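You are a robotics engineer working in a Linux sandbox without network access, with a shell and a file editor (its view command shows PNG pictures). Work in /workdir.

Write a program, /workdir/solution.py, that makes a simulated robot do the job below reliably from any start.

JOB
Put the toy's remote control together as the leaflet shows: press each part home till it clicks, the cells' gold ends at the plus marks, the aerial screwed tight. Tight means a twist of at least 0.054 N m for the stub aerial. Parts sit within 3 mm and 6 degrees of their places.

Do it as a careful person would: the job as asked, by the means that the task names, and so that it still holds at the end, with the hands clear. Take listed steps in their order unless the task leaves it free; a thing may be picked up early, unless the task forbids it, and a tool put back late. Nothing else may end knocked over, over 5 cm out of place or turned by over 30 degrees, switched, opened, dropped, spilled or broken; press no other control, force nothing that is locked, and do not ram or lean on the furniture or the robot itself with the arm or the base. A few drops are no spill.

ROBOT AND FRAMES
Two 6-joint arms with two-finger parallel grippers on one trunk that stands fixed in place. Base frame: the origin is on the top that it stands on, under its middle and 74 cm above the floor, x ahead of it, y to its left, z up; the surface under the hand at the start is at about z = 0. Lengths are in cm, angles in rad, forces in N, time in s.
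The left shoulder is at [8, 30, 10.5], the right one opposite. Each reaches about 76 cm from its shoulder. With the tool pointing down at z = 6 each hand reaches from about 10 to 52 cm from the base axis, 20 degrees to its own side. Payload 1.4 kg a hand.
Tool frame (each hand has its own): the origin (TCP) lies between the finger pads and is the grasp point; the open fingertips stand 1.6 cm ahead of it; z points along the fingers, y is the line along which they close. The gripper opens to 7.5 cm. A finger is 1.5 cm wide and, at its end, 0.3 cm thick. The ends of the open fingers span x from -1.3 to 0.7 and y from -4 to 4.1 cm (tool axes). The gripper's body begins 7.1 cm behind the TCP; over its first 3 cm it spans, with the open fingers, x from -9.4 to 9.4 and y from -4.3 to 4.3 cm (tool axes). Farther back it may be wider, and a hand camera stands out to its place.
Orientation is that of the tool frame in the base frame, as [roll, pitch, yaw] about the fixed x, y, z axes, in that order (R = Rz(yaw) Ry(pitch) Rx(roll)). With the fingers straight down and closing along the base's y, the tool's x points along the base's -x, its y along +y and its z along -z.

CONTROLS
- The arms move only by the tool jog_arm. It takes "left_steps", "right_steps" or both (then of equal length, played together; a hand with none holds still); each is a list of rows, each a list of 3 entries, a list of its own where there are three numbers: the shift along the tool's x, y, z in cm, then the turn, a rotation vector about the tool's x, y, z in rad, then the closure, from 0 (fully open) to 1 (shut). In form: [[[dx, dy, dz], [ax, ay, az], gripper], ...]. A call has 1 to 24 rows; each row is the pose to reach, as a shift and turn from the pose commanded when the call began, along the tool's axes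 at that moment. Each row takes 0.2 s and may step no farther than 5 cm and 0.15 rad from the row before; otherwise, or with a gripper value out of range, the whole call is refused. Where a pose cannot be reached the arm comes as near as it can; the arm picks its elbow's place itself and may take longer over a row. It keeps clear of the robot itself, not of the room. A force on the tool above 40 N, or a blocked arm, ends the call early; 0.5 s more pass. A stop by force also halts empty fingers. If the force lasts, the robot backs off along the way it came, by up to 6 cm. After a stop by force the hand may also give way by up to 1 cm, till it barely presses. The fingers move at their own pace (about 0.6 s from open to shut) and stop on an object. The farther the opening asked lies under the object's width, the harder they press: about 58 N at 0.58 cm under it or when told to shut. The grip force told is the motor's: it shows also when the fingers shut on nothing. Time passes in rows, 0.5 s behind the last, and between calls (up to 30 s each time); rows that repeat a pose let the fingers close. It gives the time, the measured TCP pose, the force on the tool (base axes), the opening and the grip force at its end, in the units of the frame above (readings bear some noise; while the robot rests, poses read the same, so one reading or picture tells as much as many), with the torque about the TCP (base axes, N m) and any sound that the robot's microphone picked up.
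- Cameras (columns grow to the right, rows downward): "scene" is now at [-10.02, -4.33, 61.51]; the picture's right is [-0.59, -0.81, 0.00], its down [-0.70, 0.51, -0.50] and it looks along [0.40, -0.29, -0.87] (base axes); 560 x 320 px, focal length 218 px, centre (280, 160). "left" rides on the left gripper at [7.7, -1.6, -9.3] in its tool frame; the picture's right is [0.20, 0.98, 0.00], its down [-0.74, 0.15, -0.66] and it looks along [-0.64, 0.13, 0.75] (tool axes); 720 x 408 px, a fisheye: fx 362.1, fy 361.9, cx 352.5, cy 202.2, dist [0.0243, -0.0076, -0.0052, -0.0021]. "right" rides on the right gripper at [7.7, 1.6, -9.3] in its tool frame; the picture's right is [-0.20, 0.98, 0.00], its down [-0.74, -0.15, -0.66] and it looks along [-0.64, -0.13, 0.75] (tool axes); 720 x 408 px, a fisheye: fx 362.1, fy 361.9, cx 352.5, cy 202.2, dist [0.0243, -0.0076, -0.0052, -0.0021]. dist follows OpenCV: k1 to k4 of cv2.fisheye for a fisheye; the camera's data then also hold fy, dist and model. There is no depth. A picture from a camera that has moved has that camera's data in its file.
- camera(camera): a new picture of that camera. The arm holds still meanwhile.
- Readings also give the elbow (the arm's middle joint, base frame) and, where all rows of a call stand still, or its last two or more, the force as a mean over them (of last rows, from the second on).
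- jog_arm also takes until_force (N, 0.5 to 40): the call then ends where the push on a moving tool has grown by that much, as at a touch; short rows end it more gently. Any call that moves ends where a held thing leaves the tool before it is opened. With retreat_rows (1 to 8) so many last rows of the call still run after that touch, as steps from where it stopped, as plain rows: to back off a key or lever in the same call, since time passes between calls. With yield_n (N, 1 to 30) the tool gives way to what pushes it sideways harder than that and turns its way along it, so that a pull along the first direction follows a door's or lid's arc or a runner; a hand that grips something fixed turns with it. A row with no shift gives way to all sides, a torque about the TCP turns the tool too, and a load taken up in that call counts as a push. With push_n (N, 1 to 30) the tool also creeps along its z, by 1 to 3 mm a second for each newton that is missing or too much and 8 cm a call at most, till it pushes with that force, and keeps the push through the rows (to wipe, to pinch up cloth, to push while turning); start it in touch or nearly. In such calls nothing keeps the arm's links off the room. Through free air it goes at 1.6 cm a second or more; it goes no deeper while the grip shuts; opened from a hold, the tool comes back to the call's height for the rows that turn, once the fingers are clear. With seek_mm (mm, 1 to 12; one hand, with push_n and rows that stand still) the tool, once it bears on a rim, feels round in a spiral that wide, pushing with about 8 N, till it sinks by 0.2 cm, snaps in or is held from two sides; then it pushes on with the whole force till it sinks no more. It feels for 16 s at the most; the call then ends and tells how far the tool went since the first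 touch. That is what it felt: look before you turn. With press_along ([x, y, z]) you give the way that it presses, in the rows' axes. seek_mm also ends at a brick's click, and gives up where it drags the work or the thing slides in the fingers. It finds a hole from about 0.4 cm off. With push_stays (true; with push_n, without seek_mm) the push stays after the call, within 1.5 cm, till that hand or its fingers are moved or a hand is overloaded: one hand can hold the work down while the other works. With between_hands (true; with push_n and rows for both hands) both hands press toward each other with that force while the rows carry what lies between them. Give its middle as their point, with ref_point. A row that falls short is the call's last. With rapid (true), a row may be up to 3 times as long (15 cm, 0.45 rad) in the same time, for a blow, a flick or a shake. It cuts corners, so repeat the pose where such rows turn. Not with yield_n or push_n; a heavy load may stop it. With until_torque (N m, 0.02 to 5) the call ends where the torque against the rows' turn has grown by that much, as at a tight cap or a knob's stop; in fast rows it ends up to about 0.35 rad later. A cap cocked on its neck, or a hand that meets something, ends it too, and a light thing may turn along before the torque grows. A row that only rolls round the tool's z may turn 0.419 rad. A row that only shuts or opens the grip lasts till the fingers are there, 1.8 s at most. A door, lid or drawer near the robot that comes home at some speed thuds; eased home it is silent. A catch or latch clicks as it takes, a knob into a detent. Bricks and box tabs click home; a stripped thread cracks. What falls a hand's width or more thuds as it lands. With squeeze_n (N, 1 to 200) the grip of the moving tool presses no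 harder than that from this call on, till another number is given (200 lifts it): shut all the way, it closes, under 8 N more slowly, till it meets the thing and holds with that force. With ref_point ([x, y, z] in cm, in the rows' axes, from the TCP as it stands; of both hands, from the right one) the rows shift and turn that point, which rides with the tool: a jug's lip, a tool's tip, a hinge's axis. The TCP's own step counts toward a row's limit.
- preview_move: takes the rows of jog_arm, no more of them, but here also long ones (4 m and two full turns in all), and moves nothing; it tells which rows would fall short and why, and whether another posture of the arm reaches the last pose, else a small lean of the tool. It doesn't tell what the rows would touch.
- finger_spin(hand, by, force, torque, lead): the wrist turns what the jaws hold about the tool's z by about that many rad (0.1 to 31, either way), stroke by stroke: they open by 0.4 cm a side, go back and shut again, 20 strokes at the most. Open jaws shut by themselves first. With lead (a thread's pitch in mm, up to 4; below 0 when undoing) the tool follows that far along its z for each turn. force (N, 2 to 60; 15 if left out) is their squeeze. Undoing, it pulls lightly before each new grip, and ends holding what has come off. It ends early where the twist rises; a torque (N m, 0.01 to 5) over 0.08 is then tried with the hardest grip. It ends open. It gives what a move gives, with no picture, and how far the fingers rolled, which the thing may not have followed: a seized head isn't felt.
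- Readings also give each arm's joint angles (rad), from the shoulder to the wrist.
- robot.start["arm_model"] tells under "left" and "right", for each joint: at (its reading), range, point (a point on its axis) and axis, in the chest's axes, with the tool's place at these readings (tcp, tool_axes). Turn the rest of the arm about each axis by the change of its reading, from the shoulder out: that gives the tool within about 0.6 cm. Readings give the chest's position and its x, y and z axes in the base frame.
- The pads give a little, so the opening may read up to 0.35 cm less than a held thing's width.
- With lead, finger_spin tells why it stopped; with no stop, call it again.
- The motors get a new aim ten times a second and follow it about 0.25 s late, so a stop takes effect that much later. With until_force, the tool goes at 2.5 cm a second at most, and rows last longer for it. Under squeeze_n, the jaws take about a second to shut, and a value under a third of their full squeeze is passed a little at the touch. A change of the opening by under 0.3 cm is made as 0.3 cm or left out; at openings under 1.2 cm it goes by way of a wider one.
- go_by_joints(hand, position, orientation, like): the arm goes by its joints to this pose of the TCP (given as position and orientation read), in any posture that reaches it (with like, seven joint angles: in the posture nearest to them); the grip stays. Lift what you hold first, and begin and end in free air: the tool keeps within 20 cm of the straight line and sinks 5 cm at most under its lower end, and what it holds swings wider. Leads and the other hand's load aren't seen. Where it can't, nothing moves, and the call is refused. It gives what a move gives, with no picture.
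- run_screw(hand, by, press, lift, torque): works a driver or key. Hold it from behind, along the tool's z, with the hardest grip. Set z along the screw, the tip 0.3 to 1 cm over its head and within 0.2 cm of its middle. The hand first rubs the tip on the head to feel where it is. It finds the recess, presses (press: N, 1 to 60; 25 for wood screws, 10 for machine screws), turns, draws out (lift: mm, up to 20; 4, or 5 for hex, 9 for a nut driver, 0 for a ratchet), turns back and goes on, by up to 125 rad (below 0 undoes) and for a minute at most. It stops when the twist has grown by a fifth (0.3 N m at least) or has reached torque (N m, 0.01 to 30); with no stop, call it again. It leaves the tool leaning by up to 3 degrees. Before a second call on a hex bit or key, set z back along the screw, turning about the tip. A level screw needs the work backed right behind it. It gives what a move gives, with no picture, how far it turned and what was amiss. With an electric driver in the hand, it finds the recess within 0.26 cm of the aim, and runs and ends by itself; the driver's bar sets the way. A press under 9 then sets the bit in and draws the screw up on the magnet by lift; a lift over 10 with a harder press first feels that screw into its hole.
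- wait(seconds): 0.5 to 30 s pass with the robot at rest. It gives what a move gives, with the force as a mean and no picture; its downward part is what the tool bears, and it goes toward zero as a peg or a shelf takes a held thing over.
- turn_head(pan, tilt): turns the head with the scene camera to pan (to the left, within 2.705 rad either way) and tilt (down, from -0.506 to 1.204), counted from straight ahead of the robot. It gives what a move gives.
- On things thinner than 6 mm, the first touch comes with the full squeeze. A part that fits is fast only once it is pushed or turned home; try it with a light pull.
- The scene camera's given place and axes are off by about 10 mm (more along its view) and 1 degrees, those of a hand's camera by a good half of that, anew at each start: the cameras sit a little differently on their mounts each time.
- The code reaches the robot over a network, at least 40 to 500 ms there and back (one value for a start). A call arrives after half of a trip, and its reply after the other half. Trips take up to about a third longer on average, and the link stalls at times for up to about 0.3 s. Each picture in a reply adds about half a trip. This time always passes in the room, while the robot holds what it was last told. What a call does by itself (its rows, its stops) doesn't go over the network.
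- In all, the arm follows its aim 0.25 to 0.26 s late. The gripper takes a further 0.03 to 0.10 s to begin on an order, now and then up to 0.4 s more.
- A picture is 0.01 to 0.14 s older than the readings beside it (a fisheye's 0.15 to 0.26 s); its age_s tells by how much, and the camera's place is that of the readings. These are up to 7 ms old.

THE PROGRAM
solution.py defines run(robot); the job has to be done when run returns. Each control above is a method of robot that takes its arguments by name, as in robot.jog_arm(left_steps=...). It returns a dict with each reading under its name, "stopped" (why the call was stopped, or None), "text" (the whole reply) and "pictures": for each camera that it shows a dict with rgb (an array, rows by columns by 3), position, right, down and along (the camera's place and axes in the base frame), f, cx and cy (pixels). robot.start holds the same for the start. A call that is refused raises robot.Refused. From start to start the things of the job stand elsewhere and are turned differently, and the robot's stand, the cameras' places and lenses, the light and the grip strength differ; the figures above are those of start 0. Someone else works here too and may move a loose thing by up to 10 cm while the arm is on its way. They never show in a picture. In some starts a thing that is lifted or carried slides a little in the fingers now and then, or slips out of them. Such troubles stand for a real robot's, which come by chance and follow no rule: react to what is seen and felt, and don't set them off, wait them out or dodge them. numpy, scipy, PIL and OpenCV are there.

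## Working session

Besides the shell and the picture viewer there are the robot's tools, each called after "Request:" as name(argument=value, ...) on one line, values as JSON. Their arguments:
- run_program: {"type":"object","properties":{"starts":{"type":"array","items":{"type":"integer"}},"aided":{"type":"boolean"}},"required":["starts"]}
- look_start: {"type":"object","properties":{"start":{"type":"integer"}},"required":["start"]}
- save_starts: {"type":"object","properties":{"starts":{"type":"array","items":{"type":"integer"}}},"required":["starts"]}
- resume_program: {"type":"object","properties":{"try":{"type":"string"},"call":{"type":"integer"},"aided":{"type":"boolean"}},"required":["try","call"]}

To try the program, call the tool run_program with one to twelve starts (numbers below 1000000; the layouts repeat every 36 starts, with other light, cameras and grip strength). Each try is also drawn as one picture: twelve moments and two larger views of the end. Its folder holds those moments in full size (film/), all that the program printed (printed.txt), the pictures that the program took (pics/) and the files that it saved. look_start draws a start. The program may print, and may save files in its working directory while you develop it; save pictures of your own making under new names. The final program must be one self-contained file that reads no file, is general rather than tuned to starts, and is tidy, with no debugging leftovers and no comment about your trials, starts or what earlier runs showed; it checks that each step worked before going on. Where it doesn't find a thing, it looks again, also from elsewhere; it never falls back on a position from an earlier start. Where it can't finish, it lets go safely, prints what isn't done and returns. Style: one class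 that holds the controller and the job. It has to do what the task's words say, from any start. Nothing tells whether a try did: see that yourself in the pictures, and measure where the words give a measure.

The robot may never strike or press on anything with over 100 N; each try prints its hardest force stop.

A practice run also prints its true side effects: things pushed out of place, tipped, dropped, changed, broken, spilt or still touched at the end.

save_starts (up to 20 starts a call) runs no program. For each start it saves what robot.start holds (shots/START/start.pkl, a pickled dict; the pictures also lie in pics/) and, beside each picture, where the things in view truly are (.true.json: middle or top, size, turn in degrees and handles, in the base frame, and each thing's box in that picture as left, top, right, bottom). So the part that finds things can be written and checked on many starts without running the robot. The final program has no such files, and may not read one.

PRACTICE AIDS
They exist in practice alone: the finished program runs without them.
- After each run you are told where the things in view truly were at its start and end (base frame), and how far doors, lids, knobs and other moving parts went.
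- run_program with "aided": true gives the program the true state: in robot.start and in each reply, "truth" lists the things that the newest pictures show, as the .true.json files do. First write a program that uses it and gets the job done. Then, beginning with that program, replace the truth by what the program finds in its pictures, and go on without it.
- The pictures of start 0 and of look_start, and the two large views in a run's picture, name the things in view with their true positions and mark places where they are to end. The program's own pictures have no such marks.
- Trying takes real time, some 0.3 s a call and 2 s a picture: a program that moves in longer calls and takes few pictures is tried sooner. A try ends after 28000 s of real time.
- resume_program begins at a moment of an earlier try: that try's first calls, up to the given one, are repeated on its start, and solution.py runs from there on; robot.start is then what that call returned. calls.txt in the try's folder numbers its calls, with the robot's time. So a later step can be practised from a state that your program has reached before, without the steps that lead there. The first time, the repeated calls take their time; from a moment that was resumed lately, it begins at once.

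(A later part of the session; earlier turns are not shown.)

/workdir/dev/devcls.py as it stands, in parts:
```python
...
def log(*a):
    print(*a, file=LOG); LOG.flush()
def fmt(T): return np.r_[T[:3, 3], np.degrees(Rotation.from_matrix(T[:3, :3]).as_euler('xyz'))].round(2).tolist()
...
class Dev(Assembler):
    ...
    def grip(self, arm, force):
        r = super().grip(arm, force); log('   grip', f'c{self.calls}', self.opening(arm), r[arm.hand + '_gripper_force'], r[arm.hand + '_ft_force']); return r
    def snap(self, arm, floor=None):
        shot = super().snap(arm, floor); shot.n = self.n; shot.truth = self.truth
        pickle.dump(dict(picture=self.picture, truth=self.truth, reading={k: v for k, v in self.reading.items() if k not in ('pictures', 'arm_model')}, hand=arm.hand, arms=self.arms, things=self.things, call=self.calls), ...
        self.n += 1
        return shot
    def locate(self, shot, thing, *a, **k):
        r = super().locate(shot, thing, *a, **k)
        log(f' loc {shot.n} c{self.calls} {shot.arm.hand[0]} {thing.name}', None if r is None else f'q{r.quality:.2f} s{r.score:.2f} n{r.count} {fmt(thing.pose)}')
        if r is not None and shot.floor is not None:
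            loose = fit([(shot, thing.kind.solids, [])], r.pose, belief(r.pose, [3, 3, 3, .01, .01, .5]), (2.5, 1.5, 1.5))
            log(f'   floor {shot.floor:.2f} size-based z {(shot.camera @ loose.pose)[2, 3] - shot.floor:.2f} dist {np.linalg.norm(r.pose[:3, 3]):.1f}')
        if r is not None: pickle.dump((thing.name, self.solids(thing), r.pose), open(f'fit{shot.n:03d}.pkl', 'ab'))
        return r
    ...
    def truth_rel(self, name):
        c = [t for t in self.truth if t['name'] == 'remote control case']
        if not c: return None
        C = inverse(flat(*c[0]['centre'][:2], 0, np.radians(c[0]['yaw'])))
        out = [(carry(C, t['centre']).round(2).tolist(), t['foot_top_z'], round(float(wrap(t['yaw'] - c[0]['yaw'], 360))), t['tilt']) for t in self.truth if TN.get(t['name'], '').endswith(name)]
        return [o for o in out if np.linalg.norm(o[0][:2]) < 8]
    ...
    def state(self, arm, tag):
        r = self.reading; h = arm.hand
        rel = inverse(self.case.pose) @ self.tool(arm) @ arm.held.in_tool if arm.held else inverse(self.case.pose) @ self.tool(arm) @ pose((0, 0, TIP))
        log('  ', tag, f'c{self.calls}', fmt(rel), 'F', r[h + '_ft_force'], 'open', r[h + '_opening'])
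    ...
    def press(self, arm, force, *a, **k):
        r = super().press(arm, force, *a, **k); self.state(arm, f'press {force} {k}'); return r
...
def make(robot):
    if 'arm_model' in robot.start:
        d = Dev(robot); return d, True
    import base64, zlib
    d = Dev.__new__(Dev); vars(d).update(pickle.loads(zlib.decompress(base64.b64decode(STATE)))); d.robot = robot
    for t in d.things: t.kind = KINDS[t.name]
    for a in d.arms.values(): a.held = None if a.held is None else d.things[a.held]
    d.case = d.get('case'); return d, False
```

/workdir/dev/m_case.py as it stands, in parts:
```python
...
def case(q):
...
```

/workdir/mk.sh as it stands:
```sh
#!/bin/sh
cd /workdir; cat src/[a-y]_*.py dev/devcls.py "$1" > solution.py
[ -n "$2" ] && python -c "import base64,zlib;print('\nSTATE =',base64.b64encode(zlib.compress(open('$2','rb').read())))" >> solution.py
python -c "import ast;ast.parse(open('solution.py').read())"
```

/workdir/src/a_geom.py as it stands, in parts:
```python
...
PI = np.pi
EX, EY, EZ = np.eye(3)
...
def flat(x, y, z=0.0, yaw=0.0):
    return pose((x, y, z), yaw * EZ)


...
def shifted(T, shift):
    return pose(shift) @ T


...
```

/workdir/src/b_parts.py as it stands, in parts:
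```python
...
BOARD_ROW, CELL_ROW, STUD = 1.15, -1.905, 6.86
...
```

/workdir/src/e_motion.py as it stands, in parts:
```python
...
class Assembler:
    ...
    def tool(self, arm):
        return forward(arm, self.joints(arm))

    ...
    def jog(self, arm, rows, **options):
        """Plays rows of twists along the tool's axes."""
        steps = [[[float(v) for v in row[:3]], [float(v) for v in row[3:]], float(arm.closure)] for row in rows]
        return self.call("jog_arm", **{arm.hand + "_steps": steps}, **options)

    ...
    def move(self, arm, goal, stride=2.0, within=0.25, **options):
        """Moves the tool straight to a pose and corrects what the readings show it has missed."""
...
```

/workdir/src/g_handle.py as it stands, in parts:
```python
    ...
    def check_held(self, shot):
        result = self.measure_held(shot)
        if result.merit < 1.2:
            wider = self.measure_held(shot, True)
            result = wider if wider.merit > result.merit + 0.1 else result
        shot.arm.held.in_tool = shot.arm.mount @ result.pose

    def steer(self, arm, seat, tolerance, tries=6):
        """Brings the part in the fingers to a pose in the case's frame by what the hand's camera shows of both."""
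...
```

```bash
cd /workdir && for s in 21 25; do sed -n '/=====/,$p' runs/017_start$s/log.txt | cut -c1-200 | grep -v "^    \|File\| loc .*q0.[6-9]\| held .*q0.[6-9]\|   miss"; echo; done
```

```text
===== board
plan left [1.85, 0.0, 2.0, 180.0, 0.0, -0.0] 0.0 2.54
   press 2.5 {} c27 [17.87, -16.73, 1.5, -179.78, -0.09, 166.59] F [0.1, 0.1, 4.0] open 2.53
   floor 1.31 size-based z -0.05 dist 15.0
   grip c34 1.73 26.4 [-0.1, 0.4, 0.3]
   hold [0.07, 0.06, -0.01] [0.0, -0.0, 0.4]
truth [([-0.15, 1.07, 2.4], [1.8, 3.0], 0, 1)]
   before c54 [-0.03, 1.15, 1.9, -0.21, 0.21, 0.06] F [0.4, 0.1, -0.3] open 1.73
CHECKPOINT 54
   press 3 {} c55 [-0.08, 1.16, 1.86, -0.33, 0.43, 0.07] F [0.6, -0.7, 2.4] open 1.73
   press 8 {} c56 [-0.08, 1.13, 1.82, -0.34, 0.66, 0.18] F [0.3, -0.3, 8.7] open 1.73
   press 12 {} c57 [-0.1, 1.18, 1.79, -0.33, 0.66, 0.07] F [0.4, -0.7, 12.0] open 1.73
   press 16 {} c58 [-0.1, 1.17, 1.76, -0.34, 0.83, 0.18] F [-0.4, -1.3, 13.7] open 1.73
   press 22 {} c59 [-0.13, 1.18, 1.75, -0.48, 1.75, 0.18] F [-0.8, 0.9, 17.9] open 1.73
   press 28 {} c60 [-0.12, 1.16, 1.7, -0.36, 2.21, 0.17] F [-2.7, 1.3, 24.7] open 1.73
truth [([-0.22, 1.19, 2.3], [1.8, 2.9], 0, 1)]
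   !! 66 None ['the left tool went since the first touch: [-0.04, -0.01, -0.07]']
   press 22 {'seek_mm': 4} c66 [-0.16, 1.18, 1.79, -1.25, 3.22, 0.1] F [0.5, -2.2, 9.9] open 1.73
truth [([-0.12, 1.16, 2.3], [1.8, 2.9], 0, 0)]
truth [([0.1, 1.21, 1.9], [1.3, 2.4], 0, 0)]
CHECKPOINT 71
===== switch
stand plan ('right', np.float64(0.44235171273016793), 0.55)
   grip c82 1.95 28.4 [-0.4, 0.3, 0.2]
   hold [-0.07, -0.07, 0.05] [-0.2, 0.1, -0.0]
   press 2.5 {} c86 [-14.16, 7.42, 1.38, -58.01, 0.11, 136.14] F [-0.7, 0.8, 1.5] open 1.95
plan right [0.0, 0.05, 1.88, -180.0, 0.0, -90.0] 0.0 3.6
   press 2.5 {} c97 [-15.44, 5.85, -0.12, -178.92, 0.95, 45.59] F [-0.3, -0.6, 2.9] open 3.65
   floor -0.07 size-based z 0.01 dist 14.6
   grip c104 1.95 28.6 [-0.1, 1.7, 0.2]
   hold [0.15, -0.03, -0.13] [-0.0, -0.8, -0.3]
 held 32 switch () q0.59 s0.54 n104 d [0.02, 0.01, -0.06] [0.2, -1.7, -0.3] open 1.95
 held 32 switch (True,) q0.59 s0.55 n105 d [0.07, 0.02, -0.18] [0.9, -3.3, -0.1] open 1.95
truth [([4.1, 1.14, 3.3], [1.9, 4.7], -179, 2)]
   before c118 [4.09, 1.2, 2.12, 0.72, -0.43, 179.97] F [-1.5, -2.9, -0.3] open 1.95
CHECKPOINT 118
   press 3 {} c119 [4.11, 1.1, 1.73, 0.61, -0.43, 179.86] F [0.0, 0.6, 3.2] open 1.95
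   press 8 {} c120 [4.16, 1.15, 1.63, 0.48, -0.2, 179.8] F [1.1, 0.2, 7.3] open 1.95
   press 12 {} c121 [4.19, 1.18, 1.6, 0.47, 0.14, 179.8] F [0.8, -0.7, 11.4] open 1.95
   !! 122 None ['heard: snap']
   press 16 {} c122 [4.2, 1.21, 1.46, 0.58, 0.54, 179.79] F [0.3, 0.0, 12.9] open 1.95
truth [([4.1, 1.14, 2.7], [1.4, 4.1], -179, 2)]
truth [([4.05, 1.19, 2.8], [1.5, 4.2], -180, 0)]
CHECKPOINT 127
===== switch
stand plan ('left', np.float64(0.36388136586723485), 0.55)
   grip c142 1.95 27.4 [0.3, -0.3, 0.7]
   hold [0.07, 0.03, 0.17] [-0.4, 0.1, -0.4]
   press 2.5 {} c147 [-9.49, -6.68, 1.23, -58.54, -0.49, -134.33] F [0.4, 0.1, 1.6] open 1.95
plan right [0.05, 0.0, 1.88, 180.0, 0.0, 180.0] 0.0 3.6
   press 2.5 {} c166 [-8.14, -8.14, -0.06, -179.85, 1.29, 44.73] F [0.8, -0.4, 2.8] open 3.62
   floor -0.15 size-based z 0.01 dist 14.5
   grip c173 1.98 28.4 [-0.8, -0.7, 0.3]
   hold [0.22, 0.04, 0.0] [0.2, -0.5, -0.2]
   !! 174 stopped in row 4 (right hand): the held thing left the tool; the commanded pose is now the measured one ['stopped in row 4 (right hand): the held thing left the tool; the commanded pose is n
 held 43 switch () q0.00 s-0.20 n0 d [-0.13, -0.09, -0.03] [-0.1, 0.6, 0.1] open 0.0
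 held 43 switch (True,) q0.07 s-0.02 n8 d [-0.23, -0.08, -1.09] [0.4, -8.5, 0.4] open 0.0
 held 44 switch () q0.00 s-0.11 n1 d [-0.18, -0.06, -0.12] [-0.1, 0.5, -0.7] open 0.0
 held 44 switch (True,) q0.00 s-0.09 n0 d [-0.13, 0.12, -0.9] [0.7, 41.8, 0.2] open 0.0
 held 45 switch () q0.05 s0.01 n5 d [-0.27, -0.13, -0.09] [0.3, 1.0, -1.0] open 0.0
 held 45 switch (True,) q0.00 s-0.07 n1 d [-0.18, 0.07, -0.35] [1.4, 11.0, 0.4] open 0.0
 held 46 switch () q0.08 s-0.04 n4 d [-0.24, 0.1, 0.01] [-0.0, 0.3, -0.3] open 0.0
 held 46 switch (True,) q0.03 s0.26 n1 d [-0.66, 0.0, -0.54] [-0.2, 2.7, 0.6] open 0.0
 held 47 switch () q0.02 s0.13 n1 d [-0.22, -0.11, -0.1] [-0.2, 0.2, -0.1] open 0.0
 held 47 switch (True,) q0.04 s0.32 n1 d [-0.28, -0.12, -0.71] [-0.1, 10.0, -0.4] open 0.0
 held 48 switch () q0.00 s0.12 n0 d [-0.04, 0.05, 0.01] [0.1, 0.1, 0.0] open 0.0
 held 48 switch (True,) q0.00 s-0.00 n0 d [0.45, -0.08, 0.42] [0.1, 46.8, -0.4] open 0.0
 held 49 switch () q0.00 s0.25 n1 d [-0.2, -0.14, -0.09] [-0.1, 0.4, -0.3] open 0.0
 held 49 switch (True,) q0.06 s0.24 n2 d [-0.17, -0.16, -0.18] [-0.1, -4.3, -0.9] open 0.0
 held 50 switch () q0.00 s0.18 n0 d [0.15, 0.05, 0.08] [0.0, -0.4, 0.1] open 0.0
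 held 50 switch (True,) q0.00 s0.33 n0 d [-0.23, -0.1, -0.25] [-0.0, 8.9, -0.1] open 0.0
 held 51 switch () q0.00 s0.24 n0 d [-0.11, -0.16, -0.13] [-0.2, 0.4, -0.2] open 0.0
 held 51 switch (True,) q0.00 s0.27 n0 d [-0.14, -0.09, -0.21] [-0.1, 0.4, -0.0] open 0.0
 held 52 switch () q0.00 s0.25 n0 d [-0.04, 0.02, 0.01] [0.0, -0.0, 0.0] open 0.0
 held 52 switch (True,) q0.00 s0.26 n0 d [0.08, 0.02, 0.11] [0.2, 12.7, -0.1] open 0.0
truth [([4.05, 1.19, 2.8], [1.5, 4.2], -180, 0)]
   before c194 [-3.98, 1.14, 2.21, -0.19, 0.04, -0.39] F [-0.1, -0.8, 0.9] open 0.0
CHECKPOINT 194
   press 3 {} c195 [-4.0, 1.18, 1.8, -0.18, 0.15, -0.5] F [0.2, 0.0, 3.2] open 0.0
   press 8 {} c196 [-4.09, 1.19, 1.6, -0.4, 0.27, -0.51] F [-1.6, -0.1, 8.6] open 0.0
   press 12 {} c197 [-4.08, 1.19, 1.57, -0.45, 0.39, -0.63] F [-1.0, 0.3, 13.0] open 0.0
   press 16 {} c198 [-4.09, 1.17, 1.57, -0.81, 0.12, -0.59] F [-1.7, -0.6, 14.6] open 0.0
   press 22 {} c199 [-4.1, 1.13, 1.52, -1.14, 0.2, -0.72] F [-2.0, -0.3, 20.8] open 0.0
   press 28 {} c200 [-4.14, 1.1, 1.47, -1.66, 0.16, -0.85] F [-3.5, -0.1, 27.3] open 0.0
truth [([4.05, 1.19, 3.0], [1.6, 4.4], -179, 2)]
   !! 205 None ['the right tool went since the first touch: [0.0, 0.02, 0.01]']
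   press 22 {'seek_mm': 4} c205 [-4.03, 1.19, 1.55, -2.08, 1.66, -0.6] F [-0.2, -2.4, 7.5] open 0.0
truth [([4.07, 1.29, 3.2], [1.7, 4.6], -179, 3)]
truth [([4.12, 1.31, 3.2], [1.8, 4.7], -179, 4)]
CHECKPOINT 210
===== button
plan right [0.05, 0.0, 2.5, 180.0, 0.0, 180.0] 0.0 2.76
   press 2.5 {} c221 [-38.4, 7.45, -0.08, -179.85, 0.18, 95.18] F [0.6, -0.3, 0.1] open 2.82
   floor 0.01 size-based z -0.13 dist 14.5
   grip c226 1.09 27.8 [1.1, 0.0, 0.5]
   hold [-0.14, 0.09, -0.2] [0.2, 0.3, -0.1]
 loc 60 c229 r case q0.55 s0.42 n1106 [21.06, -3.22, 0.04, -0.53, -0.01, 106.43]
 held 61 button () q0.59 s0.70 n60 d [-0.05, 0.03, 0.05] [0.3, 0.2, 0.0] open 1.09
 loc 61 c231 r case q0.54 s0.38 n1154 [21.08, -3.21, 0.01, -0.25, -0.22, 106.39]
 loc 62 c232 r case None
Traceback (most recent call last):
RuntimeError: the case is not where it was


===== board
plan left [1.95, 0.0, 2.0, 180.0, 0.0, 180.0] 0.8034255691923026 2.54
   press 2.5 {} c29 [5.84, 20.86, 1.59, 179.8, 0.18, 97.85] F [1.4, -0.3, 3.2] open 2.55
   floor 1.44 size-based z -0.05 dist 13.2
   grip c35 1.71 25.7 [-0.2, 0.1, 0.2]
   hold [-0.02, 0.02, 0.12] [0.0, 0.1, -0.1]
truth [([0.12, 1.21, 2.3], [1.7, 2.9], 0, 1)]
   before c52 [0.01, 1.18, 1.77, -0.03, 0.48, 0.25] F [1.5, -1.7, 0.7] open 1.71
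CHECKPOINT 52
   press 3 {} c53 [0.05, 1.18, 1.33, -0.03, 0.42, 0.36] F [-0.3, -0.5, 3.4] open 1.71
   press 8 {} c54 [0.06, 1.15, 1.28, -0.09, 0.36, 0.36] F [1.2, -1.0, 8.9] open 1.71
   !! 55 None ['heard: snap']
   press 12 {} c55 [0.03, 1.14, 1.09, -0.26, 0.37, 0.36] F [1.6, -0.8, 11.3] open 1.71
truth [([0.02, 1.1, 1.7], [1.2, 2.3], 0, 0)]
truth [([-0.08, 1.2, 1.7], [1.2, 2.3], 0, 0)]
CHECKPOINT 60
===== switch
stand plan ('right', np.float64(0.19999999999999996), 0.55)
   grip c70 1.93 27.1 [0.0, -0.9, 0.8]
   hold [-0.02, -0.07, 0.02] [-0.5, 0.1, -0.1]
   press 2.5 {} c74 [-2.71, -45.08, 0.87, -58.5, -0.18, 3.68] F [-0.2, 1.6, 4.6] open 1.93
plan right [-0.0, -0.27, 1.95, -180.0, 11.46, -90.0] 0.693361301144323 3.6
   press 2.5 {} c86 [-2.86, -43.62, -0.17, -179.31, 11.29, -87.2] F [0.2, 0.2, 3.7] open 3.64
   floor -0.09 size-based z 0.10 dist 13.8
   grip c92 1.93 27.6 [0.5, -0.2, 0.6]
   hold [-0.08, -0.06, -0.08] [0.3, -0.2, -0.3]
truth [([4.02, 1.28, 3.3], [1.9, 4.7], 0, 1)]
   before c106 [4.08, 1.14, 2.11, 0.79, 0.27, 0.08] F [-1.5, -2.4, 0.1] open 1.93
CHECKPOINT 106
   press 3 {} c107 [4.26, 1.12, 2.05, 1.18, 0.07, -0.13] F [-0.2, 0.0, 3.2] open 1.93
   press 8 {} c108 [4.3, 1.1, 2.05, 1.56, -0.19, -0.13] F [1.6, 2.2, 7.4] open 1.93
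   press 12 {} c109 [4.25, 1.16, 1.95, 2.17, -0.61, -0.11] F [1.1, 0.9, 10.3] open 1.93
   press 16 {} c110 [4.27, 1.15, 1.88, 2.72, -1.04, -0.22] F [-2.4, -1.0, 13.2] open 1.93
   press 22 {} c111 [4.29, 1.21, 1.72, 3.49, -1.58, -0.25] F [-2.3, -2.6, 17.2] open 1.93
   press 28 {} c112 [4.33, 1.25, 1.62, 4.38, -2.07, -0.4] F [-2.6, -3.0, 23.6] open 1.93
truth [([4.21, 1.4, 3.2], [1.9, 4.6], 0, 0)]
   !! 118 None ['the right tool went since the first touch: [0.01, 0.07, 0.02]']
   press 22 {'seek_mm': 4} c118 [4.25, 1.43, 1.85, 4.78, -3.25, 0.43] F [0.3, 1.1, 9.4] open 1.93
truth [([4.11, 1.49, 3.2], [1.9, 4.6], 0, 2)]
truth [([4.19, 1.47, 3.2], [1.9, 4.6], 0, 0)]
CHECKPOINT 123
===== switch
stand plan ('left', np.float64(0.34131091522025286), 0.55)
   grip c140 1.96 26.9 [0.4, 0.0, 0.0]
   hold [0.13, -0.16, 0.12] [-0.0, 0.1, -0.2]
   press 2.5 {} c145 [16.22, -7.78, 1.53, -58.95, 0.52, 123.92] F [-0.5, -0.8, 2.2] open 1.96
plan left [0.0, 0.37, 1.93, -180.0, -11.46, -90.0] 0.9390108200199537 3.6
   press 2.5 {} c160 [14.9, -8.84, 0.3, 179.51, -11.42, 33.9] F [0.9, -1.1, 2.3] open 3.53
   floor 0.20 size-based z 0.07 dist 14.1
   grip c167 1.93 25.8 [2.3, -4.2, 2.8]
   hold [0.02, -0.01, -0.22] [-0.1, 0.0, -0.1]
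truth [([4.19, 1.47, 3.2], [1.9, 4.6], 0, 0), ([-4.11, 1.05, 3.2], [1.8, 4.6], -179, 3)]
   before c178 [-4.09, 1.12, 2.08, -0.13, 0.27, 179.93] F [-0.7, 0.9, -0.3] open 1.93
CHECKPOINT 178
   press 3 {} c179 [-4.11, 1.19, 1.67, -0.48, 0.17, -179.94] F [0.8, -0.3, 3.2] open 1.93
   press 8 {} c180 [-4.05, 1.15, 1.6, -0.36, 0.39, 179.96] F [1.2, -0.4, 8.3] open 1.93
   press 12 {} c181 [-4.0, 1.2, 1.51, -0.53, 0.84, 179.8] F [0.0, -2.5, 10.9] open 1.93
   press 16 {} c182 [-4.0, 1.22, 1.48, -0.87, 1.13, 179.62] F [0.5, -4.1, 14.2] open 1.93
   press 22 {} c183 [-3.99, 1.22, 1.39, -1.04, 1.64, 179.5] F [-0.3, -4.6, 19.7] open 1.93
   !! 184 None ['heard: snap']
   press 28 {} c184 [-4.05, 1.31, 1.13, -1.67, 2.16, 179.07] F [-1.9, -4.7, 24.9] open 1.93
truth [([4.19, 1.47, 3.2], [1.9, 4.6], 0, 0), ([-4.12, 1.15, 2.7], [1.3, 4.1], -180, 2)]
   !! 186 stopped in row 1 (left hand): the force on the tool passed its limit at 40 N (the readings are from after the stop); the commanded pose is now the measured one ['stops so far: 1, the hardest
   !! 187 None ['stops so far: 1, the hardest at 40 N']
   !! 188 None ['stops so far: 1, the hardest at 40 N']
 loc 50 c189 l case None
truth [([4.4, 1.3, 4.2], [2.6, 5.8], 0, 21), ([-3.5, 1.1, 6.7], [5.1, 8.3], -180, 21)]
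CHECKPOINT 189
===== button
   !! 190 None ['stops so far: 1, the hardest at 40 N']
plan right [0.04, -0.03, 2.5, 180.0, 0.0, 150.0] 0.3241807005158386 2.76
   !! 192 None ['stops so far: 1, the hardest at 40 N']
   !! 193 None ['stops so far: 1, the hardest at 40 N']
   !! 195 None ['stops so far: 1, the hardest at 40 N']
   !! 196 None ['stops so far: 1, the hardest at 40 N']
   !! 198 None ['stops so far: 1, the hardest at 40 N']
   !! 199 None ['stops so far: 1, the hardest at 40 N']
   !! 200 None ['stops so far: 1, the hardest at 40 N']
   press 2.5 {} c200 [8.47, -33.54, 0.02, -179.27, 1.8, 117.86] F [-0.2, -0.3, 4.5] open 2.62
   floor -0.20 size-based z -0.06 dist 13.7
   !! 202 None ['stops so far: 1, the hardest at 40 N']
   !! 203 None ['stops so far: 1, the hardest at 40 N']
   !! 204 None ['stops so far: 1, the hardest at 40 N']
   !! 205 None ['stops so far: 1, the hardest at 40 N']
   !! 206 None ['stops so far: 1, the hardest at 40 N']
   grip c206 1.08 28.7 [0.9, -0.2, 0.3]
   hold [-0.03, -0.08, -0.08] [-0.1, 0.1, -0.1]
   !! 207 None ['stops so far: 1, the hardest at 40 N']
   !! 208 None ['stops so far: 1, the hardest at 40 N']
   !! 209 None ['stops so far: 1, the hardest at 40 N']
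   !! 210 None ['stops so far: 1, the hardest at 40 N']
Traceback (most recent call last):
RuntimeError: a pose is out of reach
```

```bash
cd /workdir && sed -n 64,67p runs/017_start21/calls.txt; sed -n 116,119p runs/017_start25/calls.txt; grep -A3 "c174\|!! 174" runs/017_start21/log.txt | head -3 | cut -c1-600; grep "!! 186" runs/017_start25/log.txt | cut -c1-700
cat > dev/x4.py <<'E'
def run(robot):
    d, fresh = make(robot)
    try:
        arm = [a for a in d.arms.values() if a.held][0]; part = arm.held
        d.grip(arm, 58)
        seat = flat(4.1, BOARD_ROW, 1.33, PI)
        def show(tag):
            t = d.reading['t']; shot = d.snap(arm); d.check_held(shot); d.locate(shot, d.case)
            d.state(arm, f'SEEN {tag} t{t}'); log('      truth', d.truth_rel(part.name), fmt(d.case.pose))
        for off in ((0.22, 0), (0, 0.22), (-0.2, -0.2)):
            for mode in ('seek', 2, 4):
                log('=====', off, mode)
                d.move(arm, shifted(d.tool(arm), 0.8 * EZ))
                d.steer(arm, shifted(seat, (*off, 0.85)), 0.1, 2)
                d.press(arm, 3); show('touch')
                if mode == 'seek':
                    d.press(arm, 8, seek_mm=5)
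                else:
                    T = d.tool(arm); down = -T[2, :3]
                    for radii in (np.linspace(0.05, 0.3, 24), np.linspace(0.3, 0.5, 24)):
                        ang = np.arange(24) * 2 * PI / 8
                        pts = np.c_[radii * np.cos(ang), radii * np.sin(ang), np.zeros(24)]; pts[-1] = 0
                        d.jog(arm, [np.r_[p @ T[:3, :3], 0, 0, 0] for p in pts], push_n=mode, press_along=down.tolist())
                        d.state(arm, 'spiral')
                show('after')
    except Exception: log(traceback.format_exc())
E
sed -i "s/            extra = \[l for l in r\['text'\].split('\\\\n') if not l.startswith(('t:', /&'stops so far', /" dev/devcls.py; ./mk.sh dev/x4.py runs/017_start21/state118.pkl
```

```text
64 98.2 s jog_arm
65 99.1 s jog_arm
66 116.0 s jog_arm
67 116.2 s camera
116 162.2 s jog_arm
117 163.1 s jog_arm
118 179.9 s jog_arm
119 180.0 s camera
   !! 174 stopped in row 4 (right hand): the held thing left the tool; the commanded pose is now the measured one ['stopped in row 4 (right hand): the held thing left the tool; the commanded pose is now the measured one']
 held 43 switch () q0.00 s-0.20 n0 d [-0.13, -0.09, -0.03] [-0.1, 0.6, 0.1] open 0.0
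 held 43 switch (True,) q0.07 s-0.02 n8 d [-0.23, -0.08, -1.09] [0.4, -8.5, 0.4] open 0.0
   !! 186 stopped in row 1 (left hand): the force on the tool passed its limit at 40 N (the readings are from after the stop); the commanded pose is now the measured one ['stops so far: 1, the hardest at 40 N', 'stopped in row 1 (left hand): the force on the tool passed its limit at 40 N (the readings are from after the stop); the commanded pose is now the measured one']
```

Request:
resume_program(try="017_start21", call=118, aided=true)

```text
start 21: the program ran to its end; ended at 185 s after 0 calls; force stops 0; side effects: rc lever0 is still touched; picture: runs/018_start21/film.png
truly, at the start (base frame, cm): remote control case middle [19.9, -3.0, 1.7], turned 104.0 degrees; horn button middle [24.1, -41.9, 0.9], turned 22.0 degrees; battery cell middle [23.8, 32.0, 0.7], turned 5.0 degrees; battery cell middle [16.3, 16.6, 0.7], turned -86.0 degrees; circuit board middle [32.7, 20.0, 2.0], turned -90.0 degrees; lever switch middle [18.0, -19.3, 1.0], turned -115.0 degrees; lever switch middle [29.6, -9.3, 1.0], turned -160.0 degrees; radio module middle [25.8, -16.1, 0.5], turned 62.0 degrees; face cover middle [40.4, -31.8, 0.7], turned -4.0 degrees; lever knob middle [22.4, -22.7, 0.6], turned -48.0 degrees; lever knob middle [24.3, -31.2, 0.6], turned 77.0 degrees; stub aerial middle [26.5, 13.2, 4.2], turned -90.0 degrees; battery cover middle [41.7, 2.2, 0.6], turned 75.0 degrees; parts rest middle [29.5, 19.0, 0.8], turned -90.0 degrees; remote control leaflet middle [60.8, -5.5, 13.3], turned -87.0 degrees; core pin holder middle [31.0, 71.5, 1.0], turned -90.0 degrees
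truly, at the end (base frame, cm): remote control case middle [20.1, -3.3, 1.7], turned 104.0 degrees; battery cell middle [23.8, 32.0, 0.7], turned 5.0 degrees; battery cell middle [16.3, 16.6, 0.7], turned -86.0 degrees; circuit board middle [18.9, -3.6, 1.9], turned 104.0 degrees; lever switch middle [18.0, 0.4, 3.3], turned -75.0 degrees; lever switch middle [29.6, -9.3, 1.0], turned -160.0 degrees; radio module middle [25.8, -16.1, 0.5], turned 62.0 degrees; face cover middle [40.4, -31.8, 0.7], turned -4.0 degrees; lever knob middle [22.4, -22.7, 0.6], turned -48.0 degrees; lever knob middle [24.3, -31.2, 0.6], turned 77.0 degrees; stub aerial middle [26.5, 13.2, 4.2], turned -90.0 degrees; battery cover middle [41.7, 2.2, 0.6], turned 75.0 degrees; parts rest middle [29.5, 19.0, 0.8], turned -90.0 degrees; remote control leaflet middle [60.8, -5.5, 13.3], turned -87.0 degrees
```

```bash
cd /workdir && cat runs/018_start21/log.txt | cut -c1-200 | grep -v "^    [a-zA-Z~]\|File\| loc .*q0.[6-9]\| held .*q0.[5-9]\|   miss"
```

```text
Traceback (most recent call last):
IndexError: list index out of range
```

```bash
cd /workdir && sed -i "s/if 'arm_model' in robot.start:/if STATE is None:/" dev/devcls.py && ./mk.sh dev/x4.py runs/017_start21/state118.pkl && cat > dev/lg.sh <<'E'
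#!/bin/sh
# lg.sh run [extra grep -v pattern]
cat /workdir/runs/$1/log.txt | cut -c1-${3:-200} | grep -v "^    [a-zA-Z~ ]*[~^]\| loc .*q0.[6-9]\| held .*q0.[5-9]\|   miss\|   bias\|^cam ${2:+\|$2}"
E
chmod +x dev/lg.sh
```

```text
(no output)
```

Request:
resume_program(try="017_start21", call=118, aided=true)

```text
start 21: the program ran to its end; ended at 390 s after 116 calls; force stops 0; side effects: rc lever0 is still touched; picture: runs/019_start21/film.png
truly, at the start (base frame, cm): remote control case middle [19.9, -3.0, 1.7], turned 104.0 degrees; horn button middle [24.1, -41.9, 0.9], turned 22.0 degrees; battery cell middle [23.8, 32.0, 0.7], turned 5.0 degrees; battery cell middle [16.3, 16.6, 0.7], turned -86.0 degrees; circuit board middle [32.7, 20.0, 2.0], turned -90.0 degrees; lever switch middle [18.0, -19.3, 1.0], turned -115.0 degrees; lever switch middle [29.6, -9.3, 1.0], turned -160.0 degrees; radio module middle [25.8, -16.1, 0.5], turned 62.0 degrees; face cover middle [40.4, -31.8, 0.7], turned -4.0 degrees; lever knob middle [22.4, -22.7, 0.6], turned -48.0 degrees; lever knob middle [24.3, -31.2, 0.6], turned 77.0 degrees; stub aerial middle [26.5, 13.2, 4.2], turned -90.0 degrees; battery cover middle [41.7, 2.2, 0.6], turned 75.0 degrees; parts rest middle [29.5, 19.0, 0.8], turned -90.0 degrees; remote control leaflet middle [60.8, -5.5, 13.3], turned -87.0 degrees; core pin holder middle [31.0, 71.5, 1.0], turned -90.0 degrees
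truly, at the end (base frame, cm): remote control case middle [20.4, -3.2, 1.7], turned 104.0 degrees; battery cell middle [23.8, 32.0, 0.7], turned 5.0 degrees; battery cell middle [16.3, 16.6, 0.7], turned -86.0 degrees; circuit board middle [19.3, -3.5, 1.9], turned 104.0 degrees; lever switch middle [18.7, 0.4, 3.4], turned -73.0 degrees; lever switch middle [29.6, -9.3, 1.0], turned -160.0 degrees; radio module middle [25.8, -16.1, 0.5], turned 62.0 degrees; face cover middle [40.4, -31.8, 0.7], turned -4.0 degrees; lever knob middle [22.4, -22.7, 0.6], turned -48.0 degrees; lever knob middle [24.3, -31.2, 0.6], turned 77.0 degrees; stub aerial middle [26.5, 13.2, 4.2], turned -90.0 degrees; battery cover middle [41.7, 2.2, 0.6], turned 75.0 degrees; parts rest middle [29.5, 19.0, 0.8], turned -90.0 degrees; remote control leaflet middle [60.8, -5.5, 13.3], turned -87.0 degrees
```

```bash
cd /workdir && dev/lg.sh 019_start21
```

```text
   grip c120 1.92 56.7 [-0.7, -0.6, -0.7]
===== (0.22, 0) seek
   press 3 {} c129 [4.43, 1.21, 2.07, -0.59, 0.53, -179.28] F [-0.1, 0.7, 4.7] open 1.92
   SEEN touch t195.3 c130 [4.39, 1.21, 2.1, -1.32, 0.27, -179.47] F [-0.1, 0.7, 4.7] open 1.92
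      truth [([4.29, 1.09, 3.3], [1.9, 4.7], -178, 2)] [20.84, -3.19, -0.02, 0.35, -0.37, 103.65]
   !! 131 None ['the right tool went since the first touch: [-0.03, 0.11, -0.05]']
   press 8 {'seek_mm': 5} c131 [4.53, 1.25, 2.01, -2.21, -0.51, -179.44] F [-1.2, -1.8, 7.7] open 1.92
   SEEN after t212.8 c132 [4.42, 1.26, 2.12, -2.6, -0.02, -179.04] F [-1.2, -1.8, 7.7] open 1.92
      truth [([4.39, 1.07, 3.3], [1.9, 4.7], -178, 3)] [20.82, -3.11, -0.08, 0.02, 0.03, 103.48]
===== (0.22, 0) 2
   press 3 {} c143 [4.51, 1.11, 2.16, -0.86, -0.05, 179.81] F [-0.1, 0.5, 2.9] open 1.92
   SEEN touch t223.6 c144 [4.45, 1.12, 2.2, -0.82, -0.29, 179.71] F [-0.1, 0.5, 2.9] open 1.92
      truth [([4.44, 0.85, 3.4], [1.9, 4.8], -178, 3)] [20.85, -3.13, 0.02, 0.52, 0.06, 103.5]
   spiral c145 [4.46, 1.15, 2.21, -0.89, 0.1, 179.81] F [0.4, -1.3, 3.2] open 1.92
   spiral c146 [4.45, 1.16, 2.21, -0.9, 0.11, 179.7] F [-0.6, -1.0, 3.2] open 1.92
   SEEN after t235.1 c147 [4.45, 1.15, 2.22, -2.11, -0.27, 179.64] F [-0.6, -1.0, 3.2] open 1.92
      truth [([4.34, 0.88, 3.4], [1.9, 4.8], -178, 3)] [20.84, -3.14, 0.02, 0.38, 0.06, 103.59]
===== (0.22, 0) 4
   press 3 {} c154 [4.29, 1.14, 2.24, 2.28, -0.3, 179.95] F [1.0, 1.2, 2.8] open 1.92
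   SEEN touch t242.5 c155 [4.32, 1.16, 2.26, 3.07, -0.27, -179.89] F [1.0, 1.2, 2.8] open 1.92
      truth [([4.27, 1.0, 3.3], [2.0, 4.7], -178, 2)] [20.84, -3.09, -0.01, 0.15, -0.05, 103.78]
   spiral c156 [4.31, 1.19, 2.23, 3.56, 0.32, -179.95] F [-1.2, -1.6, 3.9] open 1.92
   spiral c157 [4.3, 1.16, 2.23, 3.79, 0.22, -179.95] F [-1.2, -0.6, 4.9] open 1.92
   SEEN after t254.1 c158 [4.31, 1.19, 2.27, 4.04, 0.07, -179.93] F [-1.2, -0.6, 4.9] open 1.92
      truth [([4.27, 1.0, 3.4], [2.0, 4.7], -178, 2)] [20.89, -3.1, -0.04, -0.02, -0.02, 103.69]
===== (0, 0.22) seek
   press 3 {} c166 [4.19, 1.34, 1.88, -0.02, -0.14, -179.63] F [0.7, 0.6, 4.8] open 1.92
   SEEN touch t262.0 c167 [4.16, 1.33, 1.89, 0.98, 0.18, -179.49] F [0.7, 0.6, 4.8] open 1.92
      truth [([4.1, 1.14, 3.0], [1.5, 4.4], -178, 3)] [20.9, -3.1, -0.02, 0.11, 0.02, 103.66]
   !! 168 None ['the right tool went since the first touch: [0.1, 0.04, -0.05]']
   press 8 {'seek_mm': 5} c168 [4.14, 1.2, 1.77, -1.78, 0.97, -179.63] F [-1.3, 0.5, 9.6] open 1.89
   SEEN after t280.0 c169 [4.13, 1.31, 1.81, -4.44, 0.64, -179.46] F [-1.3, 0.5, 9.6] open 1.89
      truth [([4.07, 1.05, 2.9], [1.4, 4.4], -178, 6)] [21.0, -3.09, -0.07, -0.15, 0.35, 103.51]
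===== (0, 0.22) 2
   press 3 {} c180 [4.19, 1.33, 1.81, 1.26, 0.25, -179.95] F [0.6, 0.2, 3.2] open 1.89
   SEEN touch t290.5 c181 [4.13, 1.36, 1.87, 2.04, 0.32, -179.69] F [0.6, 0.2, 3.2] open 1.89
      truth [([4.1, 1.14, 3.0], [1.6, 4.3], -178, 2)] [21.16, -2.87, -0.02, -0.15, 0.04, 103.09]
   spiral c182 [4.07, 1.29, 1.87, 2.43, 0.63, -179.87] F [-1.6, -2.4, 1.6] open 1.89
   spiral c183 [4.05, 1.28, 1.87, 2.61, 0.52, -179.87] F [-1.8, -1.6, 3.2] open 1.89
   SEEN after t302.0 c184 [4.13, 1.36, 1.88, 3.13, 0.21, -180.0] F [-1.8, -1.6, 3.2] open 1.89
      truth [([4.1, 1.14, 3.0], [1.6, 4.4], -178, 2)] [21.24, -2.94, -0.02, 0.03, 0.08, 103.01]
===== (0, 0.22) 4
   press 3 {} c192 [4.16, 1.39, 1.81, -2.08, 0.69, -180.0] F [1.2, 1.3, 4.0] open 1.89
   SEEN touch t310.1 c193 [4.12, 1.32, 1.83, -0.42, 0.74, 179.96] F [1.2, 1.3, 4.0] open 1.89
      truth [([3.98, 1.07, 3.0], [1.5, 4.4], -178, 4)] [21.13, -2.96, -0.02, 0.06, -0.11, 103.37]
   spiral c194 [4.15, 1.35, 1.8, -0.39, 1.26, 179.94] F [-0.1, -0.6, 4.5] open 1.89
   spiral c195 [4.15, 1.36, 1.8, -0.27, 1.27, 179.82] F [0.0, -1.2, 4.3] open 1.89
   SEEN after t321.6 c196 [4.13, 1.35, 1.89, 0.41, 1.18, 179.72] F [0.0, -1.2, 4.3] open 1.89
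      truth [([3.98, 1.07, 3.0], [1.5, 4.4], -178, 5)] [21.12, -2.95, -0.07, -0.06, 0.1, 103.38]
===== (-0.2, -0.2) seek
   press 3 {} c205 [4.09, 0.92, 2.12, 0.01, 0.24, -179.58] F [0.2, 1.6, 4.3] open 1.89
   SEEN touch t330.4 c206 [4.08, 0.94, 2.19, 0.28, 0.28, -179.47] F [0.2, 1.6, 4.3] open 1.89
      truth [([3.9, 0.78, 3.4], [1.9, 4.8], -177, 3)] [21.1, -3.01, -0.01, 0.22, -0.31, 103.83]
   !! 207 None ['the right tool went since the first touch: [0.1, 0.02, -0.04]']
   press 8 {'seek_mm': 5} c207 [4.07, 0.79, 2.09, -1.98, 2.54, -179.46] F [-0.1, 0.7, 8.2] open 1.89
   SEEN after t348.1 c208 [4.08, 0.94, 2.21, -3.84, 3.35, -178.94] F [-0.1, 0.7, 8.2] open 1.89
      truth [([3.98, 0.66, 3.3], [1.8, 4.8], -177, 7)] [21.24, -3.01, -0.08, -0.24, 0.44, 103.57]
===== (-0.2, -0.2) 2
   press 3 {} c218 [4.03, 0.94, 2.04, 2.13, -0.37, 179.72] F [0.3, -0.4, 4.6] open 1.89
   SEEN touch t358.3 c219 [4.0, 0.98, 2.18, 2.97, -0.52, 179.92] F [0.3, -0.4, 4.6] open 1.89
      truth [([3.9, 0.78, 3.3], [2.0, 4.7], -178, 2)] [21.11, -3.08, 0.01, 0.23, -0.26, 104.05]
   spiral c220 [4.03, 0.99, 2.19, 3.3, -0.16, 179.8] F [0.4, -0.9, 2.4] open 1.89
   spiral c221 [4.01, 0.99, 2.19, 3.48, -0.32, 179.79] F [-0.3, -1.4, 3.6] open 1.89
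   SEEN after t370.0 c222 [4.03, 1.05, 2.26, 3.6, -0.05, 179.9] F [-0.3, -1.4, 3.6] open 1.89
      truth [([3.93, 0.88, 3.3], [2.0, 4.7], -178, 2)] [21.16, -3.11, -0.03, -0.13, -0.04, 103.84]
===== (-0.2, -0.2) 4
   press 3 {} c230 [4.03, 0.97, 2.15, -2.17, 0.72, -179.94] F [-0.1, 0.3, 4.2] open 1.89
   SEEN touch t377.8 c231 [4.01, 0.97, 2.13, -3.03, 1.03, -179.88] F [-0.1, 0.3, 4.2] open 1.89
      truth [([3.9, 0.78, 3.4], [1.9, 4.8], -177, 4)] [21.18, -3.15, -0.02, 0.07, -0.26, 103.85]
   spiral c232 [4.08, 1.02, 2.13, -3.06, 1.6, -179.79] F [-0.2, -1.7, 4.4] open 1.89
   spiral c233 [4.08, 1.0, 2.12, -3.06, 1.71, -179.8] F [-1.0, -1.7, 5.1] open 1.89
   SEEN after t389.3 c234 [4.03, 1.0, 2.2, -3.63, 2.39, -179.65] F [-1.0, -1.7, 5.1] open 1.89
      truth [([3.9, 0.78, 3.4], [1.9, 4.8], -177, 5)] [21.17, -3.12, -0.06, -0.24, 0.37, 103.72]
```

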